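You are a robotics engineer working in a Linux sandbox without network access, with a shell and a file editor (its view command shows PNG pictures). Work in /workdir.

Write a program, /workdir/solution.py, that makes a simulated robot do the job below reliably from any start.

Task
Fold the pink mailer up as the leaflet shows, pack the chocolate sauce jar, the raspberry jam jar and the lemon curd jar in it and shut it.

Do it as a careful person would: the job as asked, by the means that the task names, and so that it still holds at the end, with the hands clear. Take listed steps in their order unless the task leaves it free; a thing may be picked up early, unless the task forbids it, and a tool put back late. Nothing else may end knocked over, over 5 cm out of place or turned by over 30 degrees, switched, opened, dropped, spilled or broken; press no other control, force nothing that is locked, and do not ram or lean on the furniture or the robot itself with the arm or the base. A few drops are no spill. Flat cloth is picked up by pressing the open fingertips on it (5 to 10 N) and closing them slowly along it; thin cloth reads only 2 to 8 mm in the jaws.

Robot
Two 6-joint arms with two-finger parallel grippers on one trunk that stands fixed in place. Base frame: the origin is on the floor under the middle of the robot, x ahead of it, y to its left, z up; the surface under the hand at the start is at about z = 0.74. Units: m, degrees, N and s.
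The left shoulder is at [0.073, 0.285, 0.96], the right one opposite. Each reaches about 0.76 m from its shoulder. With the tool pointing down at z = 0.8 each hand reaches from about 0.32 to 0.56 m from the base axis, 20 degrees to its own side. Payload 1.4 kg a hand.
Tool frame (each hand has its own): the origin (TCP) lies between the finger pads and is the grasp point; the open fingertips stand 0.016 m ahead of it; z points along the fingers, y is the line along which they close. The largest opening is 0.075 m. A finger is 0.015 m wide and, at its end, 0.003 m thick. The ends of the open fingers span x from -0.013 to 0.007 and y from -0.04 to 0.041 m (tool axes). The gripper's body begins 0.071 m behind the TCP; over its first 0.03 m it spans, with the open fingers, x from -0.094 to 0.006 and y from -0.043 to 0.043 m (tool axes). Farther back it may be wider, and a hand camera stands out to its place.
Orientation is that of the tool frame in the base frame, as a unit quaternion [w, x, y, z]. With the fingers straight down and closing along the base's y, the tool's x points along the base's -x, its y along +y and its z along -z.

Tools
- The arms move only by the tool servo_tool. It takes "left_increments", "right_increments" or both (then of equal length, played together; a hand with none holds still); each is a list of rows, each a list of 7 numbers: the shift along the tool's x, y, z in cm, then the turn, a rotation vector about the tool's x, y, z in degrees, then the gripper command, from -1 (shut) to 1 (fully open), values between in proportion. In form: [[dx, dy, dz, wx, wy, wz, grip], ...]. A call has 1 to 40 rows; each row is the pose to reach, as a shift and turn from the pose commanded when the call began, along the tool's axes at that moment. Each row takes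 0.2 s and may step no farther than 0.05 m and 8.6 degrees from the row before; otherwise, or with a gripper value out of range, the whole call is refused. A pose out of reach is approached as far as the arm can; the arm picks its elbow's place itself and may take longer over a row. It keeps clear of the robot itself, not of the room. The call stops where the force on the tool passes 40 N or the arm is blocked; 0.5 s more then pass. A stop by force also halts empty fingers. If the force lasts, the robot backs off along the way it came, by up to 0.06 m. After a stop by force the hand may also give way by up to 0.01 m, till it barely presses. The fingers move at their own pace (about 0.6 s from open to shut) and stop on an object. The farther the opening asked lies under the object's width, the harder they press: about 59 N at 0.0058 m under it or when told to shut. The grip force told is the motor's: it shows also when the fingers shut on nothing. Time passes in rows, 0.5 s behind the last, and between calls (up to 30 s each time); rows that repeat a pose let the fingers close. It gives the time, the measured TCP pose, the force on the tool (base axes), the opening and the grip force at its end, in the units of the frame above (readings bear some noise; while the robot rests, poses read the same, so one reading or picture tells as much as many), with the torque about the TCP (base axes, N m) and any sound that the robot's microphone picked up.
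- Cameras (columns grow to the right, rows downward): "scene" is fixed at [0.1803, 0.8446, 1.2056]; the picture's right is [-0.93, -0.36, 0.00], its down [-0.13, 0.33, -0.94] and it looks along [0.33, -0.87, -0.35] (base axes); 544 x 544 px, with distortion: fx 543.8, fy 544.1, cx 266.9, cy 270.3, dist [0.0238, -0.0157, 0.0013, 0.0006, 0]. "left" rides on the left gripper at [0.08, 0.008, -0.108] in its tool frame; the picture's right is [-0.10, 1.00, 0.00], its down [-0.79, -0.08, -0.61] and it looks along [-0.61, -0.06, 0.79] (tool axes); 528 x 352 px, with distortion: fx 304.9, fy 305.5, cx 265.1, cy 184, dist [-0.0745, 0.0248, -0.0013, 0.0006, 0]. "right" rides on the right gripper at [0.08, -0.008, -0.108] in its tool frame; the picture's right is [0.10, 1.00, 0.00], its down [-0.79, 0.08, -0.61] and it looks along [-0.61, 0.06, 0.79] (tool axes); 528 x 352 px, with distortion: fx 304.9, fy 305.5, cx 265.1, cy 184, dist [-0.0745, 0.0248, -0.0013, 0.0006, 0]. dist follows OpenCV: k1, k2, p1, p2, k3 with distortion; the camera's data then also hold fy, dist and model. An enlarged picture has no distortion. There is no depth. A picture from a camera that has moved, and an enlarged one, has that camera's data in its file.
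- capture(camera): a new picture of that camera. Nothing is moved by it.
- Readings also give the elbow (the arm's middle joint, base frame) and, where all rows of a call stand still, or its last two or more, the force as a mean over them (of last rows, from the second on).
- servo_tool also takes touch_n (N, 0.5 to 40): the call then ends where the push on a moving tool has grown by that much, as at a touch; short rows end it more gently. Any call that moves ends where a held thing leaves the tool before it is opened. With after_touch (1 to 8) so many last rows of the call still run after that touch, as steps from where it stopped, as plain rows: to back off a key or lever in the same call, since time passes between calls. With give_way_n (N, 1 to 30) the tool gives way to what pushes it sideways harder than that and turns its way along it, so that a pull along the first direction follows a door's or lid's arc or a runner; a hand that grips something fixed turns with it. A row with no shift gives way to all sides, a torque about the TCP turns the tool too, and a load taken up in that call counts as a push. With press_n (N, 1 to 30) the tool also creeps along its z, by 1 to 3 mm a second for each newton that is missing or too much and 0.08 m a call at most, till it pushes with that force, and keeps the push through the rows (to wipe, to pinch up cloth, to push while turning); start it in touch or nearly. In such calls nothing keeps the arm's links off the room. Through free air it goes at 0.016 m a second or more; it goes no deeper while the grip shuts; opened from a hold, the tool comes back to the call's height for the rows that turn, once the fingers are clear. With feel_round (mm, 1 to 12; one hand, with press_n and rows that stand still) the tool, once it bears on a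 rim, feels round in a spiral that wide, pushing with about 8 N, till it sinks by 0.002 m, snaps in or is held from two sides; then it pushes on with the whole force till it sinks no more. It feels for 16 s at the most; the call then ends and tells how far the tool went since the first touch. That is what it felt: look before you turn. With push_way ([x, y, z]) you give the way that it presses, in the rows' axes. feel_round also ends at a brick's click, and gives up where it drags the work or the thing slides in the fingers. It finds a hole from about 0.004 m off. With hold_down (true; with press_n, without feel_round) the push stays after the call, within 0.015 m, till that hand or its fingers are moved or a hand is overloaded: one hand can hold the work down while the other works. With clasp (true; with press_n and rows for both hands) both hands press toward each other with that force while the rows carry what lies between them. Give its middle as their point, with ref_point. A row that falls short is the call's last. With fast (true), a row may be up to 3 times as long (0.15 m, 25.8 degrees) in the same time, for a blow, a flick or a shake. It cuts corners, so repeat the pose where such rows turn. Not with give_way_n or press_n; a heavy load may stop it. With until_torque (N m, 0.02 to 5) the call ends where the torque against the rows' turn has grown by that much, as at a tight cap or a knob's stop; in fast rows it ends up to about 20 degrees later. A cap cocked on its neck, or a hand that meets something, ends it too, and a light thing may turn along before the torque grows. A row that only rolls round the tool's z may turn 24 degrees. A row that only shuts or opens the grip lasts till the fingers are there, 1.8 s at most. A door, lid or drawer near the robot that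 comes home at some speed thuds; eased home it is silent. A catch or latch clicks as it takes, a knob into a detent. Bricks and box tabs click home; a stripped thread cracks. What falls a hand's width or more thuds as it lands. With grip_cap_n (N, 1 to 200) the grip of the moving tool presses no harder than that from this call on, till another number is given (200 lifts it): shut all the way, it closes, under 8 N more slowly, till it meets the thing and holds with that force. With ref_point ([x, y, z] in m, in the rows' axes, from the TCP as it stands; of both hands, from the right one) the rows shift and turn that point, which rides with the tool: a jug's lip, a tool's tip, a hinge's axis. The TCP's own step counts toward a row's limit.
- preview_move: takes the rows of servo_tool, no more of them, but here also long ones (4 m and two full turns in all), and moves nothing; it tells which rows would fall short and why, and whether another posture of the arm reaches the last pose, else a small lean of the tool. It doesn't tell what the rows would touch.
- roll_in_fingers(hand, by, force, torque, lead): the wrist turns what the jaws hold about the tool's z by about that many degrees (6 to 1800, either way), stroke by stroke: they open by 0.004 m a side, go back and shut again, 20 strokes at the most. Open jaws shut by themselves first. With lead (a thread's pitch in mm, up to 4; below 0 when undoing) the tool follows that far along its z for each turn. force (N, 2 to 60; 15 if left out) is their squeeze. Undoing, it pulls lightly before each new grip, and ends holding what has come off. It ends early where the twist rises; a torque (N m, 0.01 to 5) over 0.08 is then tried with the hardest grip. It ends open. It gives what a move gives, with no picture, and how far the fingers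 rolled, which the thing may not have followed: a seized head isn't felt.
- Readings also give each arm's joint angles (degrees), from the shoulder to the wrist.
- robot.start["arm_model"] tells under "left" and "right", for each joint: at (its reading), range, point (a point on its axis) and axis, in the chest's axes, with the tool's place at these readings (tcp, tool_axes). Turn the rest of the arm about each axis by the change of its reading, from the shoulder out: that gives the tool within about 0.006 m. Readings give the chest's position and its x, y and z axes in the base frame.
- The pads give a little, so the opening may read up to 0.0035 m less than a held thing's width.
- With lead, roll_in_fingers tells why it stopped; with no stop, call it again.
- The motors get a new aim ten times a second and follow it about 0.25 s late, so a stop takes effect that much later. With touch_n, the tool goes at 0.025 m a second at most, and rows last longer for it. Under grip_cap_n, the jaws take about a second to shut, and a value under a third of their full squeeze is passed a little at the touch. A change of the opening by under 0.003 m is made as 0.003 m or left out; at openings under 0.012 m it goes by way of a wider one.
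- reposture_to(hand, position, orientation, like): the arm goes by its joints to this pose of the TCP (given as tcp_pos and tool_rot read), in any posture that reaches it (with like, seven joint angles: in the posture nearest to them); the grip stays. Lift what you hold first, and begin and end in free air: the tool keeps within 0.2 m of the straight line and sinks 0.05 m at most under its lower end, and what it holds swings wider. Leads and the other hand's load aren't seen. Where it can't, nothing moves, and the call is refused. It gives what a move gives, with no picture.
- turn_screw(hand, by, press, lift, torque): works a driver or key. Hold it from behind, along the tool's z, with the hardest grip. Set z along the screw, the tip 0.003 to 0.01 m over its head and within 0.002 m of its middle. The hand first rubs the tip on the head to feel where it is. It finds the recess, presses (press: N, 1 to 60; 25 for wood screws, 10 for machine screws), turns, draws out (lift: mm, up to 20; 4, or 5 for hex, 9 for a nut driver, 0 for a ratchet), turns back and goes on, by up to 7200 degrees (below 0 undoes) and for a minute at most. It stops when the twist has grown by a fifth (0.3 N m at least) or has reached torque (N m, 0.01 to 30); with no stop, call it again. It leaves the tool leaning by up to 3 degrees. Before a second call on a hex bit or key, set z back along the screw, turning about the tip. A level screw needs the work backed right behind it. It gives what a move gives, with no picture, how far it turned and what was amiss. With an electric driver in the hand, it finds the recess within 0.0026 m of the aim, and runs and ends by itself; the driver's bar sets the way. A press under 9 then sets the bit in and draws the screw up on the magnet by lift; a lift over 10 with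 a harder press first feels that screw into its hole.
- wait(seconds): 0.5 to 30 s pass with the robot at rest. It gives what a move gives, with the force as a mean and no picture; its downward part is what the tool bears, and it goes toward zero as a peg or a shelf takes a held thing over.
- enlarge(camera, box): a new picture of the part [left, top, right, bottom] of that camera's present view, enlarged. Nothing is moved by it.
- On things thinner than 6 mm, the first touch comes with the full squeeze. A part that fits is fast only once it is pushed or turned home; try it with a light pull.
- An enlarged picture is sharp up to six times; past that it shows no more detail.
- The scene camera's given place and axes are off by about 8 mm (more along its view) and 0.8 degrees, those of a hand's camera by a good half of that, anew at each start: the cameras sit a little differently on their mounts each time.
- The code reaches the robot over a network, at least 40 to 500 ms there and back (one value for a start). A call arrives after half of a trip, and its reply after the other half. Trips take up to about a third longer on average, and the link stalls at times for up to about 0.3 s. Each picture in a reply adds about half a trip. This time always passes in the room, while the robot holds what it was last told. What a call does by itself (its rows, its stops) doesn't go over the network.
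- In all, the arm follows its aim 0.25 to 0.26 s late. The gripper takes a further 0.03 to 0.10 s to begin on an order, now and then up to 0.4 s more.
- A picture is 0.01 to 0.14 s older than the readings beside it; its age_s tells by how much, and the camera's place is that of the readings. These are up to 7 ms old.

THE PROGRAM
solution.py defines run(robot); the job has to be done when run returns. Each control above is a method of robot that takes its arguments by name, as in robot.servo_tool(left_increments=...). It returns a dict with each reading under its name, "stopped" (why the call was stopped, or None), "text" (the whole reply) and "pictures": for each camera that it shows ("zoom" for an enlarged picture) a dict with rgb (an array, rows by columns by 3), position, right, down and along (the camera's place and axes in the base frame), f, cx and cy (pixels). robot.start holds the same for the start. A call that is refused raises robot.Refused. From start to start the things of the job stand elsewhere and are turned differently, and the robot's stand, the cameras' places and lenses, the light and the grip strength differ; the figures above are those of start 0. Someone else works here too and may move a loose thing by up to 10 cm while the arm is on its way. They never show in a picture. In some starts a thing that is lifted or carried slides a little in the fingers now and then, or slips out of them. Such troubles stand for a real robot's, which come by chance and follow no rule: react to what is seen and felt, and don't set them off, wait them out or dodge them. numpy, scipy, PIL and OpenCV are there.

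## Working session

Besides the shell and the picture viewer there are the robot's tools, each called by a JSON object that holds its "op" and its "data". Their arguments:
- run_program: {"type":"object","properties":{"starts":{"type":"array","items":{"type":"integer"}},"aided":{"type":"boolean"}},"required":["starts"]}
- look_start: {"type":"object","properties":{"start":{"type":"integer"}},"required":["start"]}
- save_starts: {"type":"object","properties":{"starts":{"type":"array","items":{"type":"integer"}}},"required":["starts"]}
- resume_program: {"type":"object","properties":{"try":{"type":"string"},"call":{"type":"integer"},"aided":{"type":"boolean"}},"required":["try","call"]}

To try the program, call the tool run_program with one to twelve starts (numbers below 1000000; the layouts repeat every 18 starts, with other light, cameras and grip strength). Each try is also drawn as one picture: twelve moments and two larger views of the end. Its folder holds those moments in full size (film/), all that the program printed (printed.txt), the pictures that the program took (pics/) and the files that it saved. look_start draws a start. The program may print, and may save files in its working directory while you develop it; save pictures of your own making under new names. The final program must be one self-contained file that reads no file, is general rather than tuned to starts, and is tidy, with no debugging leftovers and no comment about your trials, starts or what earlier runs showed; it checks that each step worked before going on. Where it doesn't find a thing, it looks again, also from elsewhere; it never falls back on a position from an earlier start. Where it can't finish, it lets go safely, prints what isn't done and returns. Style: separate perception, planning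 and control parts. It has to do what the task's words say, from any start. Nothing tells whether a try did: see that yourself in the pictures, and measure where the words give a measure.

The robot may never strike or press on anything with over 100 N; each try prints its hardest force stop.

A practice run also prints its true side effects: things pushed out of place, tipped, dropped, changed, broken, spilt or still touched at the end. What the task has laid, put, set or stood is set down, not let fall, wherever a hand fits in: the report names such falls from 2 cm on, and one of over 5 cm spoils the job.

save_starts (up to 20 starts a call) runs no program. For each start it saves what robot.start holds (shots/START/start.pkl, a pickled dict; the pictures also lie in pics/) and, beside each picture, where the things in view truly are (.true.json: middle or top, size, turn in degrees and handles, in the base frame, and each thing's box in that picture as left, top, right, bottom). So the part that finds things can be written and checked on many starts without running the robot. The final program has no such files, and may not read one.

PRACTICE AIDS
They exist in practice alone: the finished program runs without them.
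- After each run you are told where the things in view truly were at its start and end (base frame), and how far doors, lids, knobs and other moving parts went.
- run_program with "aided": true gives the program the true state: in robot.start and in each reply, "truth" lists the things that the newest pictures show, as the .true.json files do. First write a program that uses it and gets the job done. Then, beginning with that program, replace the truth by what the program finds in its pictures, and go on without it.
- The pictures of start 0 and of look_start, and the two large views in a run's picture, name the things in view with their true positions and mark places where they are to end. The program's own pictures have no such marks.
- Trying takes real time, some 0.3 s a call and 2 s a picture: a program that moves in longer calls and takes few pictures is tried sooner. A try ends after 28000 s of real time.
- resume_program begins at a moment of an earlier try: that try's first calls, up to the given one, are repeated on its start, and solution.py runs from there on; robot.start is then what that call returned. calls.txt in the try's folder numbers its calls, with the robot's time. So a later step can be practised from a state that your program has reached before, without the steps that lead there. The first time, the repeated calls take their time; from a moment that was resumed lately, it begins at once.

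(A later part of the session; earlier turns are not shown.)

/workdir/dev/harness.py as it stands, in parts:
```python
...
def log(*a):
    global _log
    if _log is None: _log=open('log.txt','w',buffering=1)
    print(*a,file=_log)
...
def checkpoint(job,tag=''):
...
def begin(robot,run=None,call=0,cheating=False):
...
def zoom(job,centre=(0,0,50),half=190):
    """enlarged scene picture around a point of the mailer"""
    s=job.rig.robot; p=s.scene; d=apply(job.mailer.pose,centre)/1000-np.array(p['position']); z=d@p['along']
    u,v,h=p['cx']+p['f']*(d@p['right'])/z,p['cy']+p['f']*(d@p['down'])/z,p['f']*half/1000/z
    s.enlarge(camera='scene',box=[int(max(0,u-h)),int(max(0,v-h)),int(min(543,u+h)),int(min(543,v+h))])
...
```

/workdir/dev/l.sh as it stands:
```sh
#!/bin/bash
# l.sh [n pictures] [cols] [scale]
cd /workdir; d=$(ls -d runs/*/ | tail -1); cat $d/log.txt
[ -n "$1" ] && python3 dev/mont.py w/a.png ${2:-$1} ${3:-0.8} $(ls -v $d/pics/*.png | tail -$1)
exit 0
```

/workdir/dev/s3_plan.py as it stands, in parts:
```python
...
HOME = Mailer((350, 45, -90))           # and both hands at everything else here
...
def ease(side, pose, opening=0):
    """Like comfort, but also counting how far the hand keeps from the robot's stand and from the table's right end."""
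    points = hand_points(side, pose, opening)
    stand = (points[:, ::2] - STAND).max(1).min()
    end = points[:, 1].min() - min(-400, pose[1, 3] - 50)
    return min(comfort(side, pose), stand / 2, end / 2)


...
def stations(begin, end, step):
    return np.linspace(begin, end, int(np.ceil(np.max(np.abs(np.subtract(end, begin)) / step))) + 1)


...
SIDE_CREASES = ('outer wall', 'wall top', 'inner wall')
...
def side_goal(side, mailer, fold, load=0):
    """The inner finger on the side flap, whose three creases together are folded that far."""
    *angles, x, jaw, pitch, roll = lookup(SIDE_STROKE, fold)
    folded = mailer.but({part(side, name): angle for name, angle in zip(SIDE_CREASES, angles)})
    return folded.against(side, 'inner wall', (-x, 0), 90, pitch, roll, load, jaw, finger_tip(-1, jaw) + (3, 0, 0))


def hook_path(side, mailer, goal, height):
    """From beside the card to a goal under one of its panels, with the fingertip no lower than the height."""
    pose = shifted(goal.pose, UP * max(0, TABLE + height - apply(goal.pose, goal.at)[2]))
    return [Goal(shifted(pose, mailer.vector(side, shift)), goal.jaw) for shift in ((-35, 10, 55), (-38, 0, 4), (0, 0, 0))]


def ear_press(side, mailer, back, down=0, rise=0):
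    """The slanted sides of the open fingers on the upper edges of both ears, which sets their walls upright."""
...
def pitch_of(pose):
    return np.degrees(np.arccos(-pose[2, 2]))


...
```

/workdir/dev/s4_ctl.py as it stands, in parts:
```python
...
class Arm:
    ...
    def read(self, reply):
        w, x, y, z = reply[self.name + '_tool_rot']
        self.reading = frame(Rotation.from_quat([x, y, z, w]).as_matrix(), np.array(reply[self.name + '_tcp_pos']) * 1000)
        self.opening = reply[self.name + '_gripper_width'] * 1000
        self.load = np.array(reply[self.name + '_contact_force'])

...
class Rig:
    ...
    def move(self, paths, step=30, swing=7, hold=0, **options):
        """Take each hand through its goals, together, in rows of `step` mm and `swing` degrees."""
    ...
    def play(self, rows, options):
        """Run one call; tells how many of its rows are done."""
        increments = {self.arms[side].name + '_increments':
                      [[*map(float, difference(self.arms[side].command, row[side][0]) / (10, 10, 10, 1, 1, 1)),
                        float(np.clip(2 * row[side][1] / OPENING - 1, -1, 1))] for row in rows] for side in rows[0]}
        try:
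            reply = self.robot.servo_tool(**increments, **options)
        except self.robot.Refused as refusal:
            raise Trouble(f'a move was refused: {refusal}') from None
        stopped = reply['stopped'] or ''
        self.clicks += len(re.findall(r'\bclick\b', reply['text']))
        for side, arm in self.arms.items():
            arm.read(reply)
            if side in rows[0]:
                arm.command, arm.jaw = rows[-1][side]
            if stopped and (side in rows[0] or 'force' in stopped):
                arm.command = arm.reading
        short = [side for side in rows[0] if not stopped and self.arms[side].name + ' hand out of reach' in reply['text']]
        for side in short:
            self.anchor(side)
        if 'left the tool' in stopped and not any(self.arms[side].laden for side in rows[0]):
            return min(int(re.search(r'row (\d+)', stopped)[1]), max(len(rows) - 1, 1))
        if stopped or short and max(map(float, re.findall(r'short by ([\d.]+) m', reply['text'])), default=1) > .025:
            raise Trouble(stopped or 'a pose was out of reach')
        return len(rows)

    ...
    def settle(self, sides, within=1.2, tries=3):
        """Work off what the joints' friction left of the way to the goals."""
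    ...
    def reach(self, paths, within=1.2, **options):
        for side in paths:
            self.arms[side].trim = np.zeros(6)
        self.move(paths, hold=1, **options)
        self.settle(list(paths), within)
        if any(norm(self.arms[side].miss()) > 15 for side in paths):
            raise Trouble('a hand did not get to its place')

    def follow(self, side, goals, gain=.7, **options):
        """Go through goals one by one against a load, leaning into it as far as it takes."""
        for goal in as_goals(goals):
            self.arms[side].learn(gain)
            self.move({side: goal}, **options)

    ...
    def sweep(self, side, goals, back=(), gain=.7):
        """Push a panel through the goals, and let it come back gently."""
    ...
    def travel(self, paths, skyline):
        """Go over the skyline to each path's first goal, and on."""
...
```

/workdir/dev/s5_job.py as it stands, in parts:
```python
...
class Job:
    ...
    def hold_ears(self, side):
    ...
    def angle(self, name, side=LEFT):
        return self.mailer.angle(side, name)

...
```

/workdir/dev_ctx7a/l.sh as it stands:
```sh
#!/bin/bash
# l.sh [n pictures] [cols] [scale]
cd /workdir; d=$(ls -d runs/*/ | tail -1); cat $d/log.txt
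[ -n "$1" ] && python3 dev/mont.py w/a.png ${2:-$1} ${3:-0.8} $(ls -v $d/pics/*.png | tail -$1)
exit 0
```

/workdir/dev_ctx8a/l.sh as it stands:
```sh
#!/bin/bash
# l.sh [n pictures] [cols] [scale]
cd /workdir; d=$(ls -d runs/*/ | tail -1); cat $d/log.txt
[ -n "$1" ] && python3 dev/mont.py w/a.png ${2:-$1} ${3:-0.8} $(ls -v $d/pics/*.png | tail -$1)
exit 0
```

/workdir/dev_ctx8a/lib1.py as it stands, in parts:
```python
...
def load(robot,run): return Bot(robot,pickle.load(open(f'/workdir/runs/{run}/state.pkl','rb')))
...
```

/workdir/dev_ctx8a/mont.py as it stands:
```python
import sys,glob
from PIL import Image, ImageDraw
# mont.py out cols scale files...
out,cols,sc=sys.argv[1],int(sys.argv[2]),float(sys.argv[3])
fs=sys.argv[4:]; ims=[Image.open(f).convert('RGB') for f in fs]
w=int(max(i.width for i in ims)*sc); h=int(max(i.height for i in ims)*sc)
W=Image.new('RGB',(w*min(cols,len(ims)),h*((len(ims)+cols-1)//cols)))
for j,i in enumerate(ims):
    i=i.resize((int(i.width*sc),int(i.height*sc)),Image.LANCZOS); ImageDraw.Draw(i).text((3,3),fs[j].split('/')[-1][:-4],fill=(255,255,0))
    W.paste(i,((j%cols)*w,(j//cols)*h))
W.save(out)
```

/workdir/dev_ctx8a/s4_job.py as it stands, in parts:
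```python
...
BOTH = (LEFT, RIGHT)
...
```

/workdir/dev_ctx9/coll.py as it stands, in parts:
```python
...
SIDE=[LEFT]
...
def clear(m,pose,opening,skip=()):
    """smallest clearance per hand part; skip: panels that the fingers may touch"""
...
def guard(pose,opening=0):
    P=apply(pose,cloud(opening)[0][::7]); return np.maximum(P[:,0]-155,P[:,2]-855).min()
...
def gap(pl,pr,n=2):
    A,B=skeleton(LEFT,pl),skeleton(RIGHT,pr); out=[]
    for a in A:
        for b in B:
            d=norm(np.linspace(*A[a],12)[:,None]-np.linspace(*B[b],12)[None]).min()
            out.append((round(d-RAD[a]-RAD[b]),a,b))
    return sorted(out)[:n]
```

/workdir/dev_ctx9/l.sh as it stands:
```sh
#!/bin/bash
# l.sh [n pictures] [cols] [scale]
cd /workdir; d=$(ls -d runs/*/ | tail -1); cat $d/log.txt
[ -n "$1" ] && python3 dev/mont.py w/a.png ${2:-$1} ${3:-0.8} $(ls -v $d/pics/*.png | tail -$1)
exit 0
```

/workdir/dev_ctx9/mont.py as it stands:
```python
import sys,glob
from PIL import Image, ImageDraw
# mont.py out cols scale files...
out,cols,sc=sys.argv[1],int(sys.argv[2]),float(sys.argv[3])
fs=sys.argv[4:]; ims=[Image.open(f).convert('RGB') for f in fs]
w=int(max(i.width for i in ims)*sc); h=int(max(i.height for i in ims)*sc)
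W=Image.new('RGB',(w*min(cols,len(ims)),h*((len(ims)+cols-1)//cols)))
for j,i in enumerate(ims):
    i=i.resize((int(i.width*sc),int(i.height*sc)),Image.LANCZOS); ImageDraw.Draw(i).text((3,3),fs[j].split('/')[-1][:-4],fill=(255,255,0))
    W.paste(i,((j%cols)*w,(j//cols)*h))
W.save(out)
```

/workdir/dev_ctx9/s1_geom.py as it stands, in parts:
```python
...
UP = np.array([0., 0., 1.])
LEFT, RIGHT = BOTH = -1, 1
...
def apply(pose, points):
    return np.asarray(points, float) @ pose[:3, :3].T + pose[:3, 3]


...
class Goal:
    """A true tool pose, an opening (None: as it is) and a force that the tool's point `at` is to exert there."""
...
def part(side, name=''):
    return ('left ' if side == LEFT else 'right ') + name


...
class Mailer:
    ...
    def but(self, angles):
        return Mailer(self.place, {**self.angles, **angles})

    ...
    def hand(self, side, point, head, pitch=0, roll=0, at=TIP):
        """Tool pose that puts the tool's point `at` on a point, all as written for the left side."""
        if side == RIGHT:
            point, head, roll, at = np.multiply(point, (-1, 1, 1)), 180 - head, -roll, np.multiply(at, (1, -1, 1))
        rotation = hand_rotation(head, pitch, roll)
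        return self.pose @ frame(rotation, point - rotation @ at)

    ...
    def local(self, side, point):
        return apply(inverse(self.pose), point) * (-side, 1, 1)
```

```bash
cd /workdir
cat runs/064_start17/log.txt | cut -c1-200 | tail -32; ls runs/064_start17/pics runs/063_start17/pics
```

```text
#524 ears 70 l [-99  -3  60] miss [-1 11  3] w47.2/0 F [ 0 -1  6] (350 48 -90) low:33 lbe:95 back:81 front:78 row:44
#525 ears 77 l [-100   -2   59] miss [0 6 1] w40.7/0 F [-1 -1  7] (350 48 -91) low:33 lbe:96 back:81 front:80 row:44
#526 ears 84 l [-99   0  57] miss [-1  1 -2] w34.2/0 F [ 1 -2  7] (350 48 -90) low:33 lbe:97 back:82 front:82 row:44
#527 ears 92 l [-98   1  55] miss [-2 -3 -5] w27.4/0 F [ 0 -3  8] (350 48 -90) low:32 lbe:98 back:84 front:85 row:44
#528 ears held l [-97   2  56] miss [-3 -4 -6] w27.0/0 F [ 1 -1 14] (350 48 -91) low:32 lbe:98 back:84 front:85 row:44
#532 sweep r [-171    2   91] miss [-2  1  0] w0.0/44 F [-1 -1  0] (351 48 -90) low:32 lbe:99 back:84 front:86 row:54
#534 sweep r [-127    2  112] miss [2 1 1] w2.2/0 F [ 0  1 -1] (351 48 -90) low:32 lbe:99 back:84 front:86 row:79 rwt:2 riw:2
#536 sweep r [-96   4 108] miss [ 3 -1 -1] w19.8/0 F [-3 -2  1] (351 48 -90) low:32 lbe:99 back:84 front:86 row:91 rwt:14 riw:12
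X 549 22 w24.1/9 [89.4 86.2 78.8] tab x 80.34 z 4.33 [-92.   2.  12.] 2.0 86.7 84.4
#550 STOP stopped in row 4 (right hand): the held thing left the tool; the commanded pose is now the measured one
X 551 15 w14.8/4 [ 89.5  71.2 103.1] tab x 90.72 z 4.08 [-94.   2.  12.] 2.4 84.8 82.3
#552 STOP stopped in row 3 (right hand): the held thing left the tool; the commanded pose is now the measured one
X 553 11.5 w11.5/2 [ 89.8  69.5 108.1] tab x 94.39 z 3.93 [-98.  -1.  10.] 1.1 82.4 82.2
X 554 15 w14.8/0 [ 89.8  69.5 108.1] tab x 94.39 z 3.93 [-99.  -3.   9.] 0.0 82.4 82.2
#555 STOP stopped in row 4 (right hand): the held thing left the tool; the commanded pose is now the measured one
X 556 11 w11.2/3 [ 89.9  69.4 108.7] tab x 94.94 z 3.91 [-100.   -2.    9.] 2.2 82.4 82.3
X 557 15 w15.1/1 [ 89.7  69.5 107.3] tab x 93.52 z 4.00 [-100.   -3.    8.] 0.6 82.4 82.3
X 558 10.5 w10.8/3 [ 89.9  69.3 109.3] tab x 95.50 z 3.90 [-101.   -3.    8.] 1.5 82.4 82.3
X 559 15 w14.8/0 [ 89.8  69.5 108.4] tab x 94.72 z 3.92 [-102.   -4.    8.] 0.9 82.4 82.3
#560 STOP stopped in row 4 (right hand): the held thing left the tool; the commanded pose is now the measured one
X 561 10 w9.4/1 [ 90.   69.6 110.4] tab x 97.02 z 3.84 [-103.   -4.    8.] 0.1 82.4 82.4
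X 562 15 w14.8/1 [ 89.8  69.5 107.6] tab x 93.85 z 3.96 [-102.   -5.    7.] 0.3 82.4 82.4
X 563 9.4 w9.4/2 [ 90.   69.7 110.3] tab x 97.02 z 3.82 [-102.   -4.    7.] 0.7 82.4 82.4
X 564 15 w15.5/0 [ 89.8  69.5 107.8] tab x 94.07 z 3.95 [-103.   -5.    7.] 1.4 82.4 82.4
#565 STOP stopped in row 4 (right hand): the held thing left the tool; the commanded pose is now the measured one
#566 STOP stopped in row 1 (right hand): the held thing left the tool; the commanded pose is now the measured one
X 567 8.6 w8.3/59 [ 90.   69.2 110.9] tab x 97.15 z 3.88 [-103.   -5.    7.] 0.7 82.4 82.5
== CK 567 clamped t=950.9 (349 45 -91) low:32 back:82 front:82 row:90 rwt:69 riw:111
   error [-1.5  3.1  0.6] front+8 back+8 lbe+10 low+14 rfe+6 rbe+4 row-44 riw-180
X 569 -8 w8.3/59 [ 90.   69.2 110.8] tab x 97.04 z 3.88 [-103.   -5.    7.] 6.2 82.4 82.5
X 570 4 w8.3/60 [ 90.   69.1 110.9] tab x 97.04 z 3.89 [-103.   -5.    8.] -0.8 82.4 82.5
X 571 -10 w8.3/58 [ 90.1  69.2 110.9] tab x 97.14 z 3.87 [-103.   -6.    7.] 8.0 82.4 82.5
runs/063_start17/pics:
572_right.json
572_right.png
575_left.json
575_left.png

runs/064_start17/pics:
572_right.json
572_right.png
575_left.json
575_left.png
624_zoom.json
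624_zoom.png
```

View /workdir/runs/064_start17/pics/624_zoom.png

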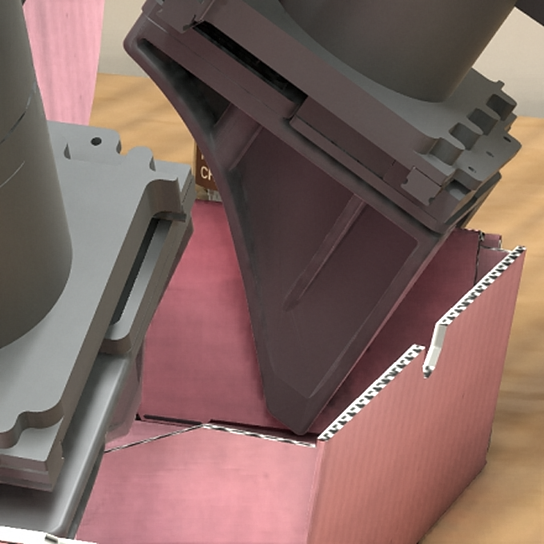

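```bash
cd /workdir && grep -h "roll \|squeeze\|let go\|click\|hold " runs/058_start14/log.txt runs/057_start14/log.txt runs/062_start17/log.txt | cut -c1-170 | head -60
```

```text
#491 roll 130 r [-74   3 109] miss [ 0  0 -2] w32.8/0 F [-3  0  1] (352 55 -88) lfe:97 front:87 low:32 lbe:101 back:87 row:90 rwt:27 riw:14
#493 roll 154 r [-54   3  95] miss [-5  0 -4] w55.8/0 F [-1  0  1] (352 55 -88) lfe:97 front:87 low:32 lbe:101 back:87 row:90 rwt:52 riw:13
#495 roll 178 r [-56   3  69] miss [3 0 2] w67.9/0 F [-1  1  2] (352 55 -88) lfe:97 front:87 low:32 lbe:101 back:87 row:84 rwt:87 riw:11
#497 roll 202 r [-58   2  55] miss [ 3  0 -2] w67.9/0 F [0 0 4] (352 55 -88) lfe:97 front:87 low:32 lbe:101 back:87 row:84 rwt:83 riw:32
#499 roll 226 r [-56   5  32] miss [-3 -2 -1] w50.2/0 F [1 0 1] (352 55 -88) lfe:98 front:87 low:32 lbe:102 back:87 row:89 rwt:98 riw:35
#501 roll 250 r [-75   6  15] miss [ 0 -4  0] w30.4/1 F [2 1 0] (353 56 -88) lfe:98 front:87 low:32 lbe:102 back:87 row:90 rwt:99 riw:60
#502 squeeze 15 r [-78   5  15] miss [-4 -3  1] w26.3/12 F [-1  0  3] (353 56 -88) lfe:98 front:87 low:32 lbe:102 back:87 row:90 rwt:92 riw:70
#503 squeeze 15 r [-80   5  16] miss [-8 -3  0] w24.2/10 F [0 1 3] (353 56 -88) lfe:98 front:87 low:32 lbe:102 back:87 row:89 rwt:90 riw:75
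#504 squeeze 25 r [-94   5  15] miss [-1 -2  1] w8.8/36 F [-2  0  2] (353 56 -88) lfe:99 front:87 low:32 lbe:103 back:87 row:90 rwt:72 riw:108
#505 squeeze 40 r [-95   5  15] miss [-1 -3  1] w8.5/42 F [ 0 -1  2] (353 56 -88) lfe:99 front:87 low:32 lbe:103 back:87 row:90 rwt:72 riw:108
#512  > heard: click, click
#512 hold r [-89   1  65] miss [-3 -1  2] w0.0/44 F [ 0  0 15] (353 56 -88) lfe:99 front:88 low:32 lbe:103 back:88 row:90 rwt:93 riw:88
#541 roll 142 l [-61   4 103] miss [-5 -1 -4] w44.7/0 F [ 0 -1  1] (358 57 -88) front:89 low:90 lwt:40 liw:13 back:88 row:90 rwt:92 riw:88
#543 roll 166 l [-53   3  82] miss [-2  0 -1] w61.8/0 F [1 0 1] (358 57 -88) front:89 low:90 lwt:67 liw:11 back:88 row:90 rwt:92 riw:88
#545 roll 190 l [-57   2  60] miss [4 0 1] w70.9/1 F [ 0 -2  3] (358 57 -88) low:85 liw:14
#547 roll 214 l [-55   5  43] miss [-1 -3 -1] w56.0/0 F [1 2 0] (358 57 -88) liw:31
#549 roll 238 l [-64   6  23] miss [-1 -4 -4] w40.9/1 F [-1  0  2] (358 57 -88) lwt:99 liw:46
#551 squeeze 15 l [-79   6  17] miss [-3 -4  0] w25.6/12 F [-1  1  2] (358 56 -88) lwt:95 liw:68
#552 squeeze 15 l [-81   7  17] miss [-7 -4  0] w24.1/12 F [ 0 -1  2] (358 56 -88) liw:73
#553 squeeze 25 l [-89   7  17] miss [-3 -4  0] w15.5/12 F [-2  0  1] (358 56 -88) lwt:72 liw:100
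#554 squeeze 40 l [-95   6  17] miss [ 0 -3  0] w8.7/31 F [1 1 1] (358 56 -88) lwt:72 liw:108
#564  > heard: click, click
#564 hold l [-90   3  66] miss [-2 -3  1] w0.0/44 F [ 0  1 15] (358 56 -88) 
#199 hold l [-62 104   5] miss [-1 -1  0] w0.0/42 F [ 1  0 14] (326 -24 -110) lfe:-8 front:87 rfe:-8
#217 hold l [-63 -17   6] miss [-3  1 -1] w50.1/0 F [ 0  1 19] (321 -23 -110) lfe:-8 front:77 back:14 rfe:-8
#242 hold l [-216    0    4] miss [0 0 1] w69.9/0 F [ 1  1 17] (312 -23 -101) lfe:-8 front:74 back:27 rfe:-8
#298 hold l [-215    1    4] miss [ 0 -1  1] w69.4/0 F [ 0  1 19] (341 27 -92) lfe:-8 front:74 back:72 rfe:-8
#346 hold r [-215    1    5] miss [-1 -1  0] w69.7/0 F [ 1  2 16] (343 27 -92) lfe:-8 front:74 back:53 rfe:91 rbe:93
#495 roll 142 r [-61   3 104] miss [-5 -1 -5] w44.7/0 F [ 0 -1  1] (353 55 -88) front:90 low:44 back:72 row:90 rwt:40 riw:14
#497 roll 166 r [-52   2  83] miss [-3  0 -2] w61.8/0 F [1 1 2] (353 55 -88) front:90 low:44 back:72 row:90 rwt:62 rbe:98 riw:15
#499 roll 190 r [-52   2  61] miss [-1  0  0] w70.9/0 F [ 0 -1  4] (353 55 -88) front:90 low:44 back:72 row:90 rwt:56 rbe:97 riw:50
#501 roll 214 r [-55   6  45] miss [-1 -3 -3] w56.6/1 F [ 0 -1  2] (353 55 -88) front:90 low:44 back:72 row:88 rwt:48 riw:78
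#503 roll 238 r [-63  10  34] miss [ -2  -8 -14] w42.6/4 F [-2 -4 11] (353 56 -88) front:90 low:44 back:72 row:90 rwt:40 riw:98
#505 squeeze 15 r [-67  12  34] miss [-9 -9 -1] w38.3/11 F [1 0 6] (354 56 -88) front:90 low:44 back:72 row:89 rwt:34 riw:108
#506 squeeze 15 r [-68  12  34] miss [-14 -10  -2] w37.0/12 F [2 0 6] (354 56 -88) front:90 low:44 back:73 row:89 rwt:34 riw:109
#507 squeeze 25 r [-70  12  34] miss [-13  -9  -2] w34.0/21 F [-1  0  5] (354 56 -88) front:90 low:44 back:73 row:89 rwt:34 riw:111
#508 squeeze 40 r [-74  12  34] miss [-11  -9  -1] w29.7/30 F [-1  1  4] (354 56 -88) front:90 low:44 back:73 row:90 rwt:35 riw:114
#547 roll 142 r [-66  -2  97] miss [1 4 2] w45.0/0 F [ 0 -1  1] (353 55 -89) front:90 low:44 back:71 row:51 rwt:32 riw:65
#549 roll 166 r [-59   1  79] miss [4 1 3] w62.0/0 F [-2 -3  0] (353 55 -89) front:90 low:44 back:71 row:47 rwt:35 riw:73
#551 roll 190 r [-59   1  60] miss [6 1 2] w71.1/0 F [-1  0  1] (353 55 -89) front:90 low:44 back:71 row:37 rwt:39 riw:81
#553 roll 214 r [-80   8  51] miss [ 25  -5 -10] w57.5/3 F [-4 -2 10] (353 56 -88) front:90 low:44 back:71 row:30 rwt:44 rbe:74 riw:78
#555 roll 238 r [-30   2  18] miss [-35   1   1] w42.7/0 F [1 2 1] (353 64 -86) front:91 low:44 back:74 rfe:119 row:22 rwt:45 rbe:110 riw:98
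#557 squeeze 15 r [-61  -1   9] miss [-25   3   3] w19.7/0 F [0 1 1] (353 64 -86) front:91 low:44 back:72 rfe:115 row:22 rwt:32 riw:65
#558 squeeze 15 r [-73  -1   8] miss [-23   3   3] w8.6/0 F [-1 -1  2] (353 64 -86) front:91 low:44 back:72 rfe:103 row:22 rwt:31 riw:64
#559 squeeze 25 r [-87   1   8] miss [-12   2   3] w2.4/24 F [-2  0  1] (353 64 -86) front:91 low:44 back:70 row:22 rwt:29 rbe:84 riw:60
#560 squeeze 40 r [-87   1   8] miss [-12   2   3] w2.3/34 F [-2  0  2] (353 64 -86) front:91 low:44 back:70 row:22 rwt:29 rbe:84 riw:60
#610 roll 142 r [-67  -2  97] miss [1 5 3] w45.0/0 F [-1 -1  1] (339 65 -89) front:91 low:43 back:72 row:22 rwt:29 rbe:78 riw:60
#612 roll 166 r [-58   1  78] miss [3 1 3] w62.0/0 F [0 0 0] (339 65 -89) front:91 low:43 back:72 row:22 rwt:29 rbe:78 riw:60
#614 roll 190 r [-58   1  59] miss [5 1 3] w71.0/0 F [ 0 -1 -1] (339 65 -89) front:91 low:43 back:72 row:22 rwt:29 rbe:78 riw:60
#616 roll 214 r [-49  10  51] miss [-7 -7 -9] w56.0/0 F [ 0 -1  0] (339 65 -89) front:91 low:43 back:71 row:22 rwt:29 rbe:85 riw:60
#618 roll 238 r [-60   6  23] miss [-5 -4 -3] w42.0/0 F [-1 -2  1] (339 65 -88) front:91 low:43 back:71 row:22 rwt:29 riw:60
#620 squeeze 15 r [-84   0  12] miss [-1  3  4] w20.4/0 F [ 1  1 -1] (340 65 -88) front:91 low:43 back:71 row:22 rwt:29 riw:60
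#621 squeeze 15 r [-94   0  13] miss [-1  2  3] w9.5/0 F [-1 -1 -1] (340 65 -88) front:91 low:43 back:71 row:22 rwt:29 riw:60
#622 squeeze 25 r [-98   0  13] miss [-1  2  4] w2.5/25 F [1 1 0] (340 66 -88) front:91 low:43 back:72 row:22 rwt:29 riw:60
#623 squeeze 40 r [-98   1  13] miss [-1  2  4] w2.3/34 F [0 1 0] (340 66 -88) front:91 low:43 back:72 row:22 rwt:29 riw:60
#538 roll 130 r [-73   3 108] miss [ 0  0 -2] w32.8/0 F [-3 -1  0] (351 48 -90) low:32 lbe:101 back:84 front:86 row:91 rwt:27 riw:14
#540 roll 154 r [-54   3  93] miss [-6 -1 -2] w55.8/0 F [-1  0  2] (351 48 -90) low:32 lbe:101 back:84 front:86 row:90 rwt:53 riw:13
#542 roll 178 r [-55   3  69] miss [ 2 -1  2] w67.7/1 F [0 1 2] (351 48 -90) low:32 lbe:101 back:84 front:86 row:82 rwt:88 riw:11
#544 roll 202 r [-55   4  56] miss [-1 -1 -3] w66.2/0 F [ 0 -1  4] (351 48 -90) low:32 lbe:101 back:84 front:86 row:85 rbe:95 rwt:74 riw:40
#546 roll 226 r [-59   5  30] miss [ 0 -3  1] w49.3/1 F [-2 -1  2] (351 48 -90) low:32 lbe:101 back:84 front:87 row:88 rwt:90 riw:47
```

```bash
cd /workdir && python3 - <<'EOF'
import sys; sys.path.insert(0,'dev')
from s3_plan import *
import coll
for side in BOTH:
    coll.SIDE[0]=side
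    m=HOME.but({'front':85,'back':84,**{part(s,n):90 for s in BOTH for n in ('front ear','back ear')},part(side,'outer wall'):90,part(side,'wall top'):72,part(side,'inner wall'):108,part(-side,'outer wall'):44})
    for pitch,y,z in ((32,0,13),(42,15,13),(48,22,13),(48,22,6),(52,28,12)):
        pose=m.hand(side,(-100,y,z),90,pitch,0,(3,0,16))
        print(side,pitch,y,z,round(ease(side,pose,10)),round(coll.guard(pose,10)),coll.clear(m,pose,10,[part(side,n) for n in SIDE_CREASES]+[part(side,'front ear'),part(side,'back ear')]), coll.gap(*[pose,ear_press(-side,m,92).pose][::-side]))
EOF
python3 - <<'EOF'
import re
p='/workdir/dev/s4_ctl.py'; s=open(p).read()
s=s.replace("""            if stopped and (side in rows[0] or 'force' in stopped):
                arm.command = arm.reading
""","""            if stopped:
                arm.command = arm.reading
""")
open(p,'w').write(s)
EOF
cat > solution.py <<'EOF'
import sys; sys.path.insert(0,'/workdir/dev')
from harness import *
@guarded
def run(robot):
    job=begin(robot,'061_start17',517); self=job; side=RIGHT; s=job.rig.robot
    rig, arm = self.rig, self.rig.arms[side]
    self.hold_ears(-side)
    m = self.mailer
    outer, *curl = (m.angle(side, name) for name in SIDE_CREASES)
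    stroke, upright, onward =(side_goal, 117, 130)
    path = hook_path(side, m, stroke(side, m, max(outer - 15, 14)), 8)
    self.travel({side: path[0]})
    rig.reach({side: path[1:]}, within=3)
    rig.sweep(side, [stroke(side, m, a, 1) for a in stations(max(outer, 30), upright, 16)])
    def show(tag):
        a,b,c=np.radians([s.ang[part(side,n)] for n in SIDE_CREASES])
        log('X',s.n,tag,'w%.1f/%.0f'%(arm.opening,s.last['right_grasp_force']),np.degrees([a,b,c]),'tab x %.2f z %.2f'%(103.3+63*np.cos(a)+6.7*np.cos(a+b)+63*np.cos(a+b+c),1.5+63*np.sin(a)+6.7*np.sin(a+b)+63*np.sin(a+b+c)),np.round(m.local(side,apply(arm.pose,(3,0,16)))),round(pitch_of(arm.pose)),arm.load,s.ang['front'],s.ang['back'])
    for fold in stations(onward, 250, 12):
        rig.follow(side, side_goal(side, m, fold, 2 * (fold < 205)), .5, step=10, grip_cap_n=15); show(fold)
    checkpoint(job,'rolled')
    def clamp(jaw,pitch,y,z,down=0):
        return Goal(m.hand(side, (-100 + max(0, jaw - 10) / 2, y, z), 90, pitch, 0, (3, 0, 16)), jaw, -down*UP, (0,0,-71))
    rig.move({side: clamp(26,40,12,17)}, step=4,swing=3, hold=2); show('tilt')
    rig.move({side: clamp(24,48,22,20)}, step=4,swing=3, hold=2); show('tilt')
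    rig.settle([side],2); show('settled')
    rig.move({side: clamp(10.4,48,22,20)}, step=4,swing=3, hold=3); show('shut')
    for z,down in ((16,0),(12,0),(10,4),(10,8),(10,12),(10,16)):
        rig.move({side: clamp(10.4,48,22,z,down)}, step=4, hold=2); show((z,down))
    zoom(job,(100,-20,40),100)
EOF
```

```text
-1 32 0 13 16 31 {'tip': (9, 'base'), 'finger': (17, 'base'), 'body': (18, 'left wall top'), 'cam': (49, 'front'), 'wrist': (57, 'tuck')} [(115, 'hand', 'cam'), (115, 'link', 'cam')]
-1 42 15 13 18 35 {'tip': (9, 'base'), 'finger': (16, 'base'), 'body': (8, 'left wall top'), 'cam': (33, 'table'), 'wrist': (72, 'left wall top')} [(121, 'hand', 'cam'), (122, 'link', 'cam')]
-1 48 22 13 19 39 {'tip': (9, 'base'), 'finger': (15, 'base'), 'body': (2, 'left wall top'), 'cam': (17, 'table'), 'wrist': (63, 'front')} [(123, 'hand', 'finger'), (125, 'hand', 'cam')]
-1 48 22 6 19 39 {'tip': (2, 'base'), 'finger': (8, 'base'), 'body': (0, 'left outer wall'), 'cam': (10, 'table'), 'wrist': (57, 'front')} [(121, 'hand', 'finger'), (128, 'hand', 'cam')]
-1 52 28 12 22 43 {'tip': (7, 'base'), 'finger': (13, 'base'), 'body': (0, 'left outer wall'), 'cam': (5, 'table'), 'wrist': (55, 'front')} [(122, 'hand', 'finger'), (129, 'hand', 'cam')]
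1 32 0 13 16 31 {'tip': (9, 'base'), 'finger': (17, 'base'), 'body': (17, 'right wall top'), 'cam': (49, 'front'), 'wrist': (62, 'tuck')} [(115, 'cam', 'hand'), (115, 'cam', 'link')]
1 42 15 13 18 35 {'tip': (9, 'base'), 'finger': (16, 'base'), 'body': (8, 'right wall top'), 'cam': (33, 'table'), 'wrist': (74, 'right outer wall')} [(121, 'cam', 'hand'), (122, 'cam', 'link')]
1 48 22 13 19 39 {'tip': (9, 'base'), 'finger': (15, 'base'), 'body': (1, 'right wall top'), 'cam': (17, 'table'), 'wrist': (66, 'right outer wall')} [(123, 'finger', 'hand'), (125, 'cam', 'hand')]
1 48 22 6 19 39 {'tip': (2, 'base'), 'finger': (8, 'base'), 'body': (0, 'right outer wall'), 'cam': (10, 'table'), 'wrist': (60, 'right outer wall')} [(121, 'finger', 'hand'), (128, 'cam', 'hand')]
1 52 28 12 22 43 {'tip': (7, 'base'), 'finger': (13, 'base'), 'body': (0, 'right outer wall'), 'cam': (5, 'table'), 'wrist': (59, 'right outer wall')} [(122, 'finger', 'hand'), (129, 'cam', 'hand')]
```

{"op": "resume_program", "data": {"try": "061_start17", "call": 517, "aided": true}}

```text
start 17: the program ran to its end; ended at 945 s after 46 calls; force stops 0; side effects: mailer right side is still touched; mailer right inner is still touched; mailer front is still touched; mailer left front ear is still touched; mailer left inner is still touched; picture: runs/065_start17/film.png
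truly, at the start (base frame, m): pink mailer middle [0.293, -0.003, 0.741], turned -59.0 degrees; chocolate sauce jar middle [0.574, -0.261, 0.759], turned -173.0 degrees; pink mailer inside top [0.296, -0.001, 0.743], turned -59.0 degrees; raspberry jam jar middle [0.471, 0.467, 0.759], turned -145.0 degrees; lemon curd jar middle [0.489, -0.231, 0.759], turned -58.0 degrees; pink mailer left outer wall middle [0.223, 0.113, 0.741], turned to -0.0 degrees (shut 90.0, open 0.0); pink mailer left wall top middle [0.205, 0.143, 0.741], turned to 0.0 degrees (shut 90.0, open 0.0); pink mailer left back ear middle [0.303, 0.149, 0.741], turned to 0.0 degrees (shut 90.0, open 0.0); pink mailer left inner wall middle [0.188, 0.172, 0.741], turned to 0.0 degrees (shut 90.0, open 0.0); pink mailer back wall middle [0.369, 0.043, 0.741], turned to -0.0 degrees (shut 90.0, open 0.0); pink mailer front wall middle [0.218, -0.048, 0.741], turned to 0.0 degrees (shut 90.0, open 0.0); pink mailer left lid wing middle [0.383, 0.186, 0.741], turned to 0.0 degrees (shut 90.0, open 0.0); pink mailer lid middle [0.442, 0.087, 0.741], turned to -0.0 degrees (shut 90.0, open 0.0); pink mailer right outer wall middle [0.362, -0.119, 0.741], turned to -0.0 degrees (shut 90.0, open 0.0); pink mailer right back ear middle [0.432, -0.065, 0.741], turned to 0.0 degrees (shut 90.0, open 0.0); pink mailer right front ear middle [0.283, -0.155, 0.741], turned to -0.0 degrees (shut 90.0, open 0.0)
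truly, at the end (base frame, m): pink mailer middle [0.367, 0.054, 0.741], turned -85.0 degrees; pink mailer inside top [0.371, 0.054, 0.743], turned -85.0 degrees; raspberry jam jar middle [0.471, 0.467, 0.759], turned -145.0 degrees; lemon curd jar middle [0.284, -0.324, 0.759], turned -173.0 degrees; pink mailer right outer wall middle [0.377, -0.049, 0.773], turned to 89.9 degrees (shut 90.0, open 0.0); pink mailer right inner wall middle [0.376, -0.043, 0.776], turned to 108.0 degrees (shut 90.0, open 0.0); pink mailer right front ear middle [0.341, -0.049, 0.775], turned to 89.5 degrees (shut 90.0, open 0.0); pink mailer right wall top middle [0.377, -0.046, 0.806], turned to 72.2 degrees (shut 90.0, open 0.0); pink mailer left front ear middle [0.322, 0.152, 0.775], turned to 85.3 degrees (shut 90.0, open 0.0); pink mailer left back ear middle [0.393, 0.155, 0.775], turned to 93.7 degrees (shut 90.0, open 0.0); pink mailer left outer wall middle [0.355, 0.184, 0.758], turned to 31.6 degrees (shut 90.0, open 0.0); pink mailer left wall top middle [0.352, 0.213, 0.776], turned to -0.2 degrees (shut 90.0, open 0.0); pink mailer left lid wing middle [0.428, 0.175, 0.859], turned to 0.7 degrees (shut 90.0, open 0.0); pink mailer front wall middle [0.307, 0.048, 0.772], turned to 82.5 degrees (shut 90.0, open 0.0); pink mailer left inner wall middle [0.349, 0.242, 0.794], turned to 0.0 degrees (shut 90.0, open 0.0); pink mailer back wall middle [0.427, 0.06, 0.773], turned to 82.6 degrees (shut 90.0, open 0.0)
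truly, parts that move: pink mailer left outer wall turns from 90 (shut) to 0 (open) degrees: -0 at the start, -0 to 44.3 on the way, 31.6 at the end; pink mailer left wall top turns from 90 (shut) to 0 (open) degrees: 0 at the start, -0.2 to 1.2 on the way, -0.2 at the end; pink mailer left back ear turns from 90 (shut) to 0 (open) degrees: 0 at the start, 0 to 99.6 on the way, 93.7 at the end; pink mailer left inner wall turns from 90 (shut) to 0 (open) degrees: 0 at the start, 0 to 1.3 on the way, 0 at the end; pink mailer back wall turns from 90 (shut) to 0 (open) degrees: -0 at the start, -0 to 84.5 on the way, 82.6 at the end; pink mailer front wall turns from 90 (shut) to 0 (open) degrees: 0 at the start, 0 to 85.5 on the way, 82.5 at the end; pink mailer left lid wing turns from 90 (shut) to 0 (open) degrees: 0 at the start, 0 to 0.8 on the way, 0.7 at the end; pink mailer lid turns from 90 (shut) to 0 (open) degrees: -0 at the start, -0.7 to -0 on the way, -0.7 at the end
```

```bash
cd /workdir && dev/l.sh 1 1 1 | cut -c1-200 | tail -28
```

```text
#532 sweep r [-171    2   91] miss [-1  1  1] w0.0/45 F [ 0  2 -1] (350 48 -90) low:32 lbe:98 back:84 front:85 row:54
#534 sweep r [-126    2  111] miss [1 1 2] w2.2/0 F [0 1 0] (350 48 -90) low:32 lbe:98 back:84 front:85 row:80 rwt:2 riw:2
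#536 sweep r [-95   2 108] miss [ 3  0 -1] w19.8/0 F [-3 -2  3] (351 48 -90) low:32 lbe:99 back:84 front:85 row:91 rwt:14 riw:12
X 538 130.0 w32.8/0 [90.6 27.4 13.6] tab x 57.67 z 117.52 [-88.   0. 100.] 37 [-1.2 -2.5  2.4] 85.1 83.6
X 539 142.0 w44.6/0 [90.7 39.9 13.6] tab x 47.07 z 106.43 [-83.   0.  94.] 35 [-0.4 -0.4  1.4] 85.1 83.6
X 540 154.0 w55.8/0 [90.7 51.8 13. ] tab x 39.89 z 94.70 [-82.   1.  86.] 34 [0.4 0.4 2.8] 85.1 83.6
X 541 166.0 w61.9/0 [89.9 65.7 12.2] tab x 35.73 z 80.58 [-82.   2.  77.] 33 [-1.4 -2.   1.8] 85.1 83.6
X 542 178.0 w68.0/0 [82.7 87.4 11.3] tab x 41.72 z 63.60 [-89.   0.  67.] 32 [0.6 0.1 1.5] 85.1 83.6
X 543 190.0 w70.9/0 [84.9 85.6 16.5] tab x 39.76 z 57.68 [-89.   1.  63.] 32 [-0.6  0.4  4.1] 85.3 83.6
X 544 202.0 w66.6/0 [86.  75.4 35.7] tab x 41.13 z 47.96 [-87.   1.  56.] 32 [-0.1 -0.6  3.6] 85.3 83.6
X 545 214.0 w57.6/1 [89.2 63.5 58.8] tab x 44.51 z 34.65 [-81.   3.  43.] 33 [-1.3 -1.4  2.4] 85.4 83.6
X 546 226.0 w49.3/0 [87.8 85.  53.8] tab x 55.78 z 19.52 [-83.   1.  28.] 32 [ 0.6 -0.3  1.6] 85.4 84.4
X 547 238.0 w43.6/0 [88.5 92.2 54. ] tab x 61.84 z 12.98 [-84.   1.  19.] 33 [0.8 0.2 2.1] 85.4 84.4
X 548 250.0 w32.0/0 [89.  92.5 65.7] tab x 73.29 z 6.24 [-89.   2.  13.] 32 [0.4 1.1 0.7] 85.5 84.5
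== CK 548 rolled t=921.4 (351 48 -90) low:32 lbe:100 back:84 front:86 row:89 rwt:92 riw:66
   error [-3.6  0.1 -0.4] front+4 back+6 low+14 rfe+6 rbe+4 row-43 riw-158
#549 STOP stopped in row 3 (right hand): the held thing left the tool; the commanded pose is now the measured one
X 550 tilt w24.5/4 [89.1 87.  78. ] tab x 80.35 z 4.36 [-92.   7.  12.] 38 [0.  1.4 0.7] 83.8 83.8
X 551 tilt w24.1/3 [89.  86.6 78.8] tab x 80.78 z 4.33 [-94.  14.  13.] 46 [-1.1  0.6  0.5] 83.7 83.7
X 554 settled w24.1/3 [89.  86.4 79.2] tab x 80.99 z 4.29 [-95.  21.  19.] 48 [-1.   0.1 -0.9] 83.7 83.7
X 555 shut w16.2/9 [89.3 73.2 99.5] tab x 88.91 z 4.12 [-101.   25.   23.] 48 [-0.7 -0.6  0.3] 82.7 83.7
X 556 (16, 0) w16.2/9 [ 89.3  72.9 100. ] tab x 89.14 z 4.13 [-101.   26.   21.] 48 [-0.7 -1.3  1.1] 82.7 83.7
X 557 (12, 0) w16.2/9 [ 90.1  71.1 102. ] tab x 89.39 z 4.10 [-101.   26.   18.] 49 [-1.  -0.6  1.3] 82.6 83.7
#558 STOP stopped in row 5 (right hand): the held thing left the tool; the commanded pose is now the measured one
X 559 (10, 4) w10.4/6 [ 89.9  71.1 109. ] tab x 97.07 z 3.68 [-101.   25.   14.] 49 [-1.7 -0.2  4.3] 82.5 83.7
X 560 (10, 8) w10.4/6 [ 89.9  71.4 108.7] tab x 97.06 z 3.65 [-100.   25.   15.] 49 [-1.6  0.3  7.1] 82.5 83.7
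X 561 (10, 12) w10.4/6 [ 89.9  72.  108.1] tab x 97.04 z 3.58 [-99.  26.  15.] 49 [-1.1  0.1 10.2] 82.5 83.7
X 562 (10, 16) w10.4/5 [ 89.9  72.1 108. ] tab x 97.04 z 3.57 [-98.  26.  14.] 49 [-0.6  1.8 14.5] 82.5 83.7
```

View /workdir/w/a.png

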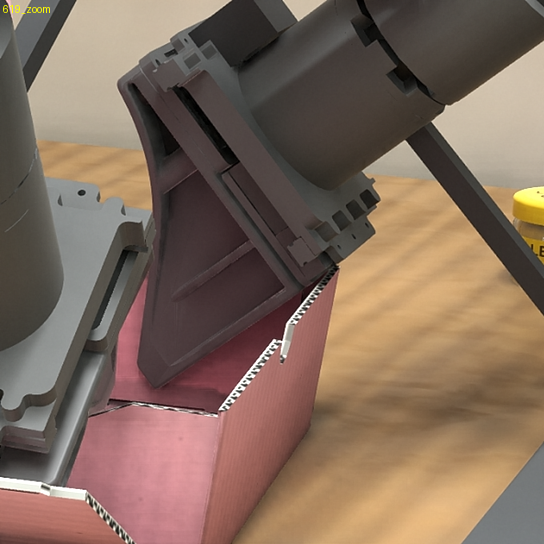

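```bash
cd /workdir && grep -B8 -A4 -h "click" runs/050_start9/log.txt | cut -c1-190 | head -50; python3 - <<'EOF'
import sys,glob,pickle; sys.path.insert(0,'dev')
from harness import *
for f in sorted(glob.glob('runs/058_start14/ck_*.pkl'))[-3:]:
    job,truth,ang,*_=pickle.load(open(f,'rb'))
    for s in BOTH:
        a,b,c=np.radians([ang[part(s,n)] for n in SIDE_CREASES])
        print(f,np.degrees([a,b,c]),'tab x %.2f z %.2f'%(103.3+63*np.cos(a)+6.7*np.cos(a+b)+63*np.cos(a+b+c),1.5+63*np.sin(a)+6.7*np.sin(a+b)+63*np.sin(a+b+c)))
EOF
```

```text
#458  > heard: click, click
#458 hold r [-92   0  68] miss [-1  0 -1] w50/0 F [1 2 9] (361 -6 -91) low:44 lfe:92 lbe:92 front:90 back:83 riw:99 lid:6 rwt:81 rbe:90 row:90 rfe:90
#459 press 14 r [-91   0  66] miss [-2  0  2] w50/0 F [ 1  1 13] (361 -6 -91) low:44 lfe:92 lbe:92 front:90 back:83 riw:91 lid:6 rwt:89 rbe:90 row:90 rfe:90
#460  > the right forearm leant on something, up to 5 N
#460 press 20 r [-90   0  65] miss [-4  0  3] w50/0 F [ 1  2 18] (361 -6 -91) low:44 lfe:92 lbe:92 front:90 back:83 riw:86 lid:6 rwt:94 rbe:90 row:90 rfe:90
--
#502  > the right forearm leant on something, up to 9 N
#503  > the right forearm leant on something, up to 9 N
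== CK 503 left rolled t=840.4 (360 -11 -91) low:90 lwt:77 lfe:90 liw:102 lbe:90 front:90 back:88 riw:86 lid:5 rwt:93 rbe:90 row:90 rfe:90
   believed [365.5  -6.6 -91. ] front:90 back:88 lid:4 lfe:92 lbe:92 low:44 rfe:90 rbe:90 row:90 rwt:93 riw:86
#504  > the right forearm leant on something, up to 9 N
#505  > the right forearm leant on something, up to 9 N
#506  > the right forearm leant on something, up to 8 N
#507  > the right forearm leant on something, up to 9 N
#507  > heard: click, click
#507 hold l [-95   1  66] miss [ 2 -1  2] w50/0 F [ 0  1 21] (360 -11 -91) low:90 lwt:80 lfe:90 liw:99 lbe:90 front:90 back:88 riw:86 lid:4 rwt:93 rbe:90 row:90 rfe:90
#508  > the right forearm leant on something, up to 9 N
== CK 514 tray t=863.1 (362 -12 -90) low:90 lwt:80 lfe:90 liw:99 lbe:90 front:90 back:89 riw:86 lid:3 rwt:93 rbe:90 row:90 rfe:90
   believed [366.5 -11.6 -90. ] front:90 back:89 lid:3 lfe:90 lbe:90 low:90 lwt:80 liw:99 rfe:90 rbe:90 row:90 rwt:93 riw:86
runs/058_start14/ck_524.pkl [33.8 -0.2  0.1] tab x 213.65 z 75.21
runs/058_start14/ck_524.pkl [89.5 91.6 87.7] tab x 95.83 z 1.38
runs/058_start14/ck_574.pkl [89.6 88.4 90.9] tab x 95.83 z 1.74
runs/058_start14/ck_574.pkl [89.6 91.5 87.8] tab x 95.83 z 1.38
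```

```bash
cd /workdir && cat > solution.py <<'EOF'
import sys; sys.path.insert(0,'/workdir/dev')
from harness import *
@guarded
def run(robot):
    job=begin(robot,'065_start17',548); self=job; side=RIGHT; s=job.rig.robot
    rig, arm = self.rig, self.rig.arms[side]
    m = self.mailer
    def show(tag):
        a,b,c=np.radians([s.ang[part(side,n)] for n in SIDE_CREASES])
        log('X',s.n,tag,'w%.1f/%.0f'%(arm.opening,s.last['right_grasp_force']),np.degrees([a,b,c]),'tab x %.2f z %.2f'%(103.3+63*np.cos(a)+6.7*np.cos(a+b)+63*np.cos(a+b+c),1.5+63*np.sin(a)+6.7*np.sin(a+b)+63*np.sin(a+b+c)),np.round(m.local(side,apply(arm.pose,(3,0,16)))),round(pitch_of(arm.pose)),arm.load,s.ang['front'],s.ang['back'],rig.arms[-side].load)
    def clamp(gap,jaw,pitch,y,z,down=0):
        return Goal(m.hand(side, (-100 + max(0, gap - 10) / 2, y, z), 90, pitch, 0, (3, 0, 16)), jaw, -down*UP, (0,0,-71))
    show('start')
    arm.trim=np.zeros(6)
    rig.move({side: [clamp(30,30,40,12,17),clamp(30,30,48,22,19)]}, step=4,swing=3, hold=1); show('tilt')
    rig.settle([side],2); show('settled')
    rig.move({side: [clamp(28,30,48,22,13),clamp(28,30,48,22,13,8)]}, step=4,swing=3, hold=1); show('press')
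    rig.move({side: clamp(14,0,48,22,13,8)}, step=2,swing=3, hold=3,grip_cap_n=45); show('shut')
    for z,down in ((12,12),(12,16),(12,20)):
        rig.move({side: clamp(10,0,48,22,z,down)}, step=4, hold=2); show((z,down))
    rig.move({side: clamp(10,None,48,22,17)}, step=4, hold=1); show('eased')
    rig.move({side: clamp(10,60,48,22,19)}, step=4, hold=2); show('open')
EOF
```

```text
(no output)
```

{"op": "resume_program", "data": {"try": "065_start17", "call": 548, "aided": true}}

```text
start 17: the program ran to its end; ended at 947 s after 11 calls; force stops 0; side effects: mailer left front ear is still touched; mailer left back ear is still touched; mailer left inner is still touched; picture: runs/066_start17/film.png
truly, at the start (base frame, m): pink mailer middle [0.293, -0.003, 0.741], turned -59.0 degrees; chocolate sauce jar middle [0.574, -0.261, 0.759], turned -173.0 degrees; pink mailer inside top [0.296, -0.001, 0.743], turned -59.0 degrees; raspberry jam jar middle [0.471, 0.467, 0.759], turned -145.0 degrees; lemon curd jar middle [0.489, -0.231, 0.759], turned -58.0 degrees; pink mailer left outer wall middle [0.223, 0.113, 0.741], turned to -0.0 degrees (shut 90.0, open 0.0); pink mailer left wall top middle [0.205, 0.143, 0.741], turned to 0.0 degrees (shut 90.0, open 0.0); pink mailer left back ear middle [0.303, 0.149, 0.741], turned to 0.0 degrees (shut 90.0, open 0.0); pink mailer left inner wall middle [0.188, 0.172, 0.741], turned to 0.0 degrees (shut 90.0, open 0.0); pink mailer back wall middle [0.369, 0.043, 0.741], turned to -0.0 degrees (shut 90.0, open 0.0); pink mailer front wall middle [0.218, -0.048, 0.741], turned to 0.0 degrees (shut 90.0, open 0.0); pink mailer left lid wing middle [0.383, 0.186, 0.741], turned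 to 0.0 degrees (shut 90.0, open 0.0); pink mailer lid middle [0.442, 0.087, 0.741], turned to -0.0 degrees (shut 90.0, open 0.0); pink mailer right outer wall middle [0.362, -0.119, 0.741], turned to -0.0 degrees (shut 90.0, open 0.0); pink mailer right back ear middle [0.432, -0.065, 0.741], turned to 0.0 degrees (shut 90.0, open 0.0); pink mailer right front ear middle [0.283, -0.155, 0.741], turned to -0.0 degrees (shut 90.0, open 0.0)
truly, at the end (base frame, m): pink mailer middle [0.358, 0.057, 0.741], turned -85.0 degrees; chocolate sauce jar middle [0.45, -0.331, 0.759], turned -173.0 degrees; pink mailer inside top [0.362, 0.057, 0.743], turned -85.0 degrees; raspberry jam jar middle [0.471, 0.467, 0.759], turned -145.0 degrees; lemon curd jar middle [0.284, -0.324, 0.759], turned -173.0 degrees; pink mailer right outer wall middle [0.367, -0.046, 0.773], turned to 89.7 degrees (shut 90.0, open 0.0); pink mailer right inner wall middle [0.366, -0.039, 0.775], turned to 104.7 degrees (shut 90.0, open 0.0); pink mailer right back ear middle [0.4, -0.04, 0.774], turned to 89.5 degrees (shut 90.0, open 0.0); pink mailer right wall top middle [0.366, -0.043, 0.805], turned to 74.4 degrees (shut 90.0, open 0.0); pink mailer right front ear middle [0.333, -0.046, 0.773], turned to 89.5 degrees (shut 90.0, open 0.0); pink mailer left back ear middle [0.385, 0.153, 0.774], turned to 104.5 degrees (shut 90.0, open 0.0); pink mailer left front ear middle [0.317, 0.151, 0.773], turned to 96.3 degrees (shut 90.0, open 0.0); pink mailer left outer wall middle [0.347, 0.187, 0.758], turned to 31.5 degrees (shut 90.0, open 0.0); pink mailer left wall top middle [0.345, 0.216, 0.776], turned to -0.2 degrees (shut 90.0, open 0.0); pink mailer left lid wing middle [0.415, 0.177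, 0.859], turned to 0.7 degrees (shut 90.0, open 0.0); pink mailer right lid wing middle [0.435, -0.053, 0.859], turned to 0.1 degrees (shut 90.0, open 0.0)
truly, parts that move: pink mailer left outer wall turns from 90 (shut) to 0 (open) degrees: -0 at the start, -0 to 44.3 on the way, 31.5 at the end; pink mailer left wall top turns from 90 (shut) to 0 (open) degrees: 0 at the start, -0.2 to 1.2 on the way, -0.2 at the end; pink mailer left back ear turns from 90 (shut) to 0 (open) degrees: 0 at the start, 0 to 104.5 on the way, 104.5 at the end; pink mailer left inner wall turns from 90 (shut) to 0 (open) degrees: 0 at the start, 0 to 1.3 on the way, 0.1 at the end; pink mailer back wall turns from 90 (shut) to 0 (open) degrees: -0 at the start, -0 to 83.6 on the way, 83.6 at the end; pink mailer front wall turns from 90 (shut) to 0 (open) degrees: 0 at the start, 0 to 86.7 on the way, 86.7 at the end; pink mailer left lid wing turns from 90 (shut) to 0 (open) degrees: 0 at the start, 0 to 0.8 on the way, 0.7 at the end; pink mailer lid turns from 90 (shut) to 0 (open) degrees: -0 at the start, -0.7 to -0 on the way, -0.7 at the end
```

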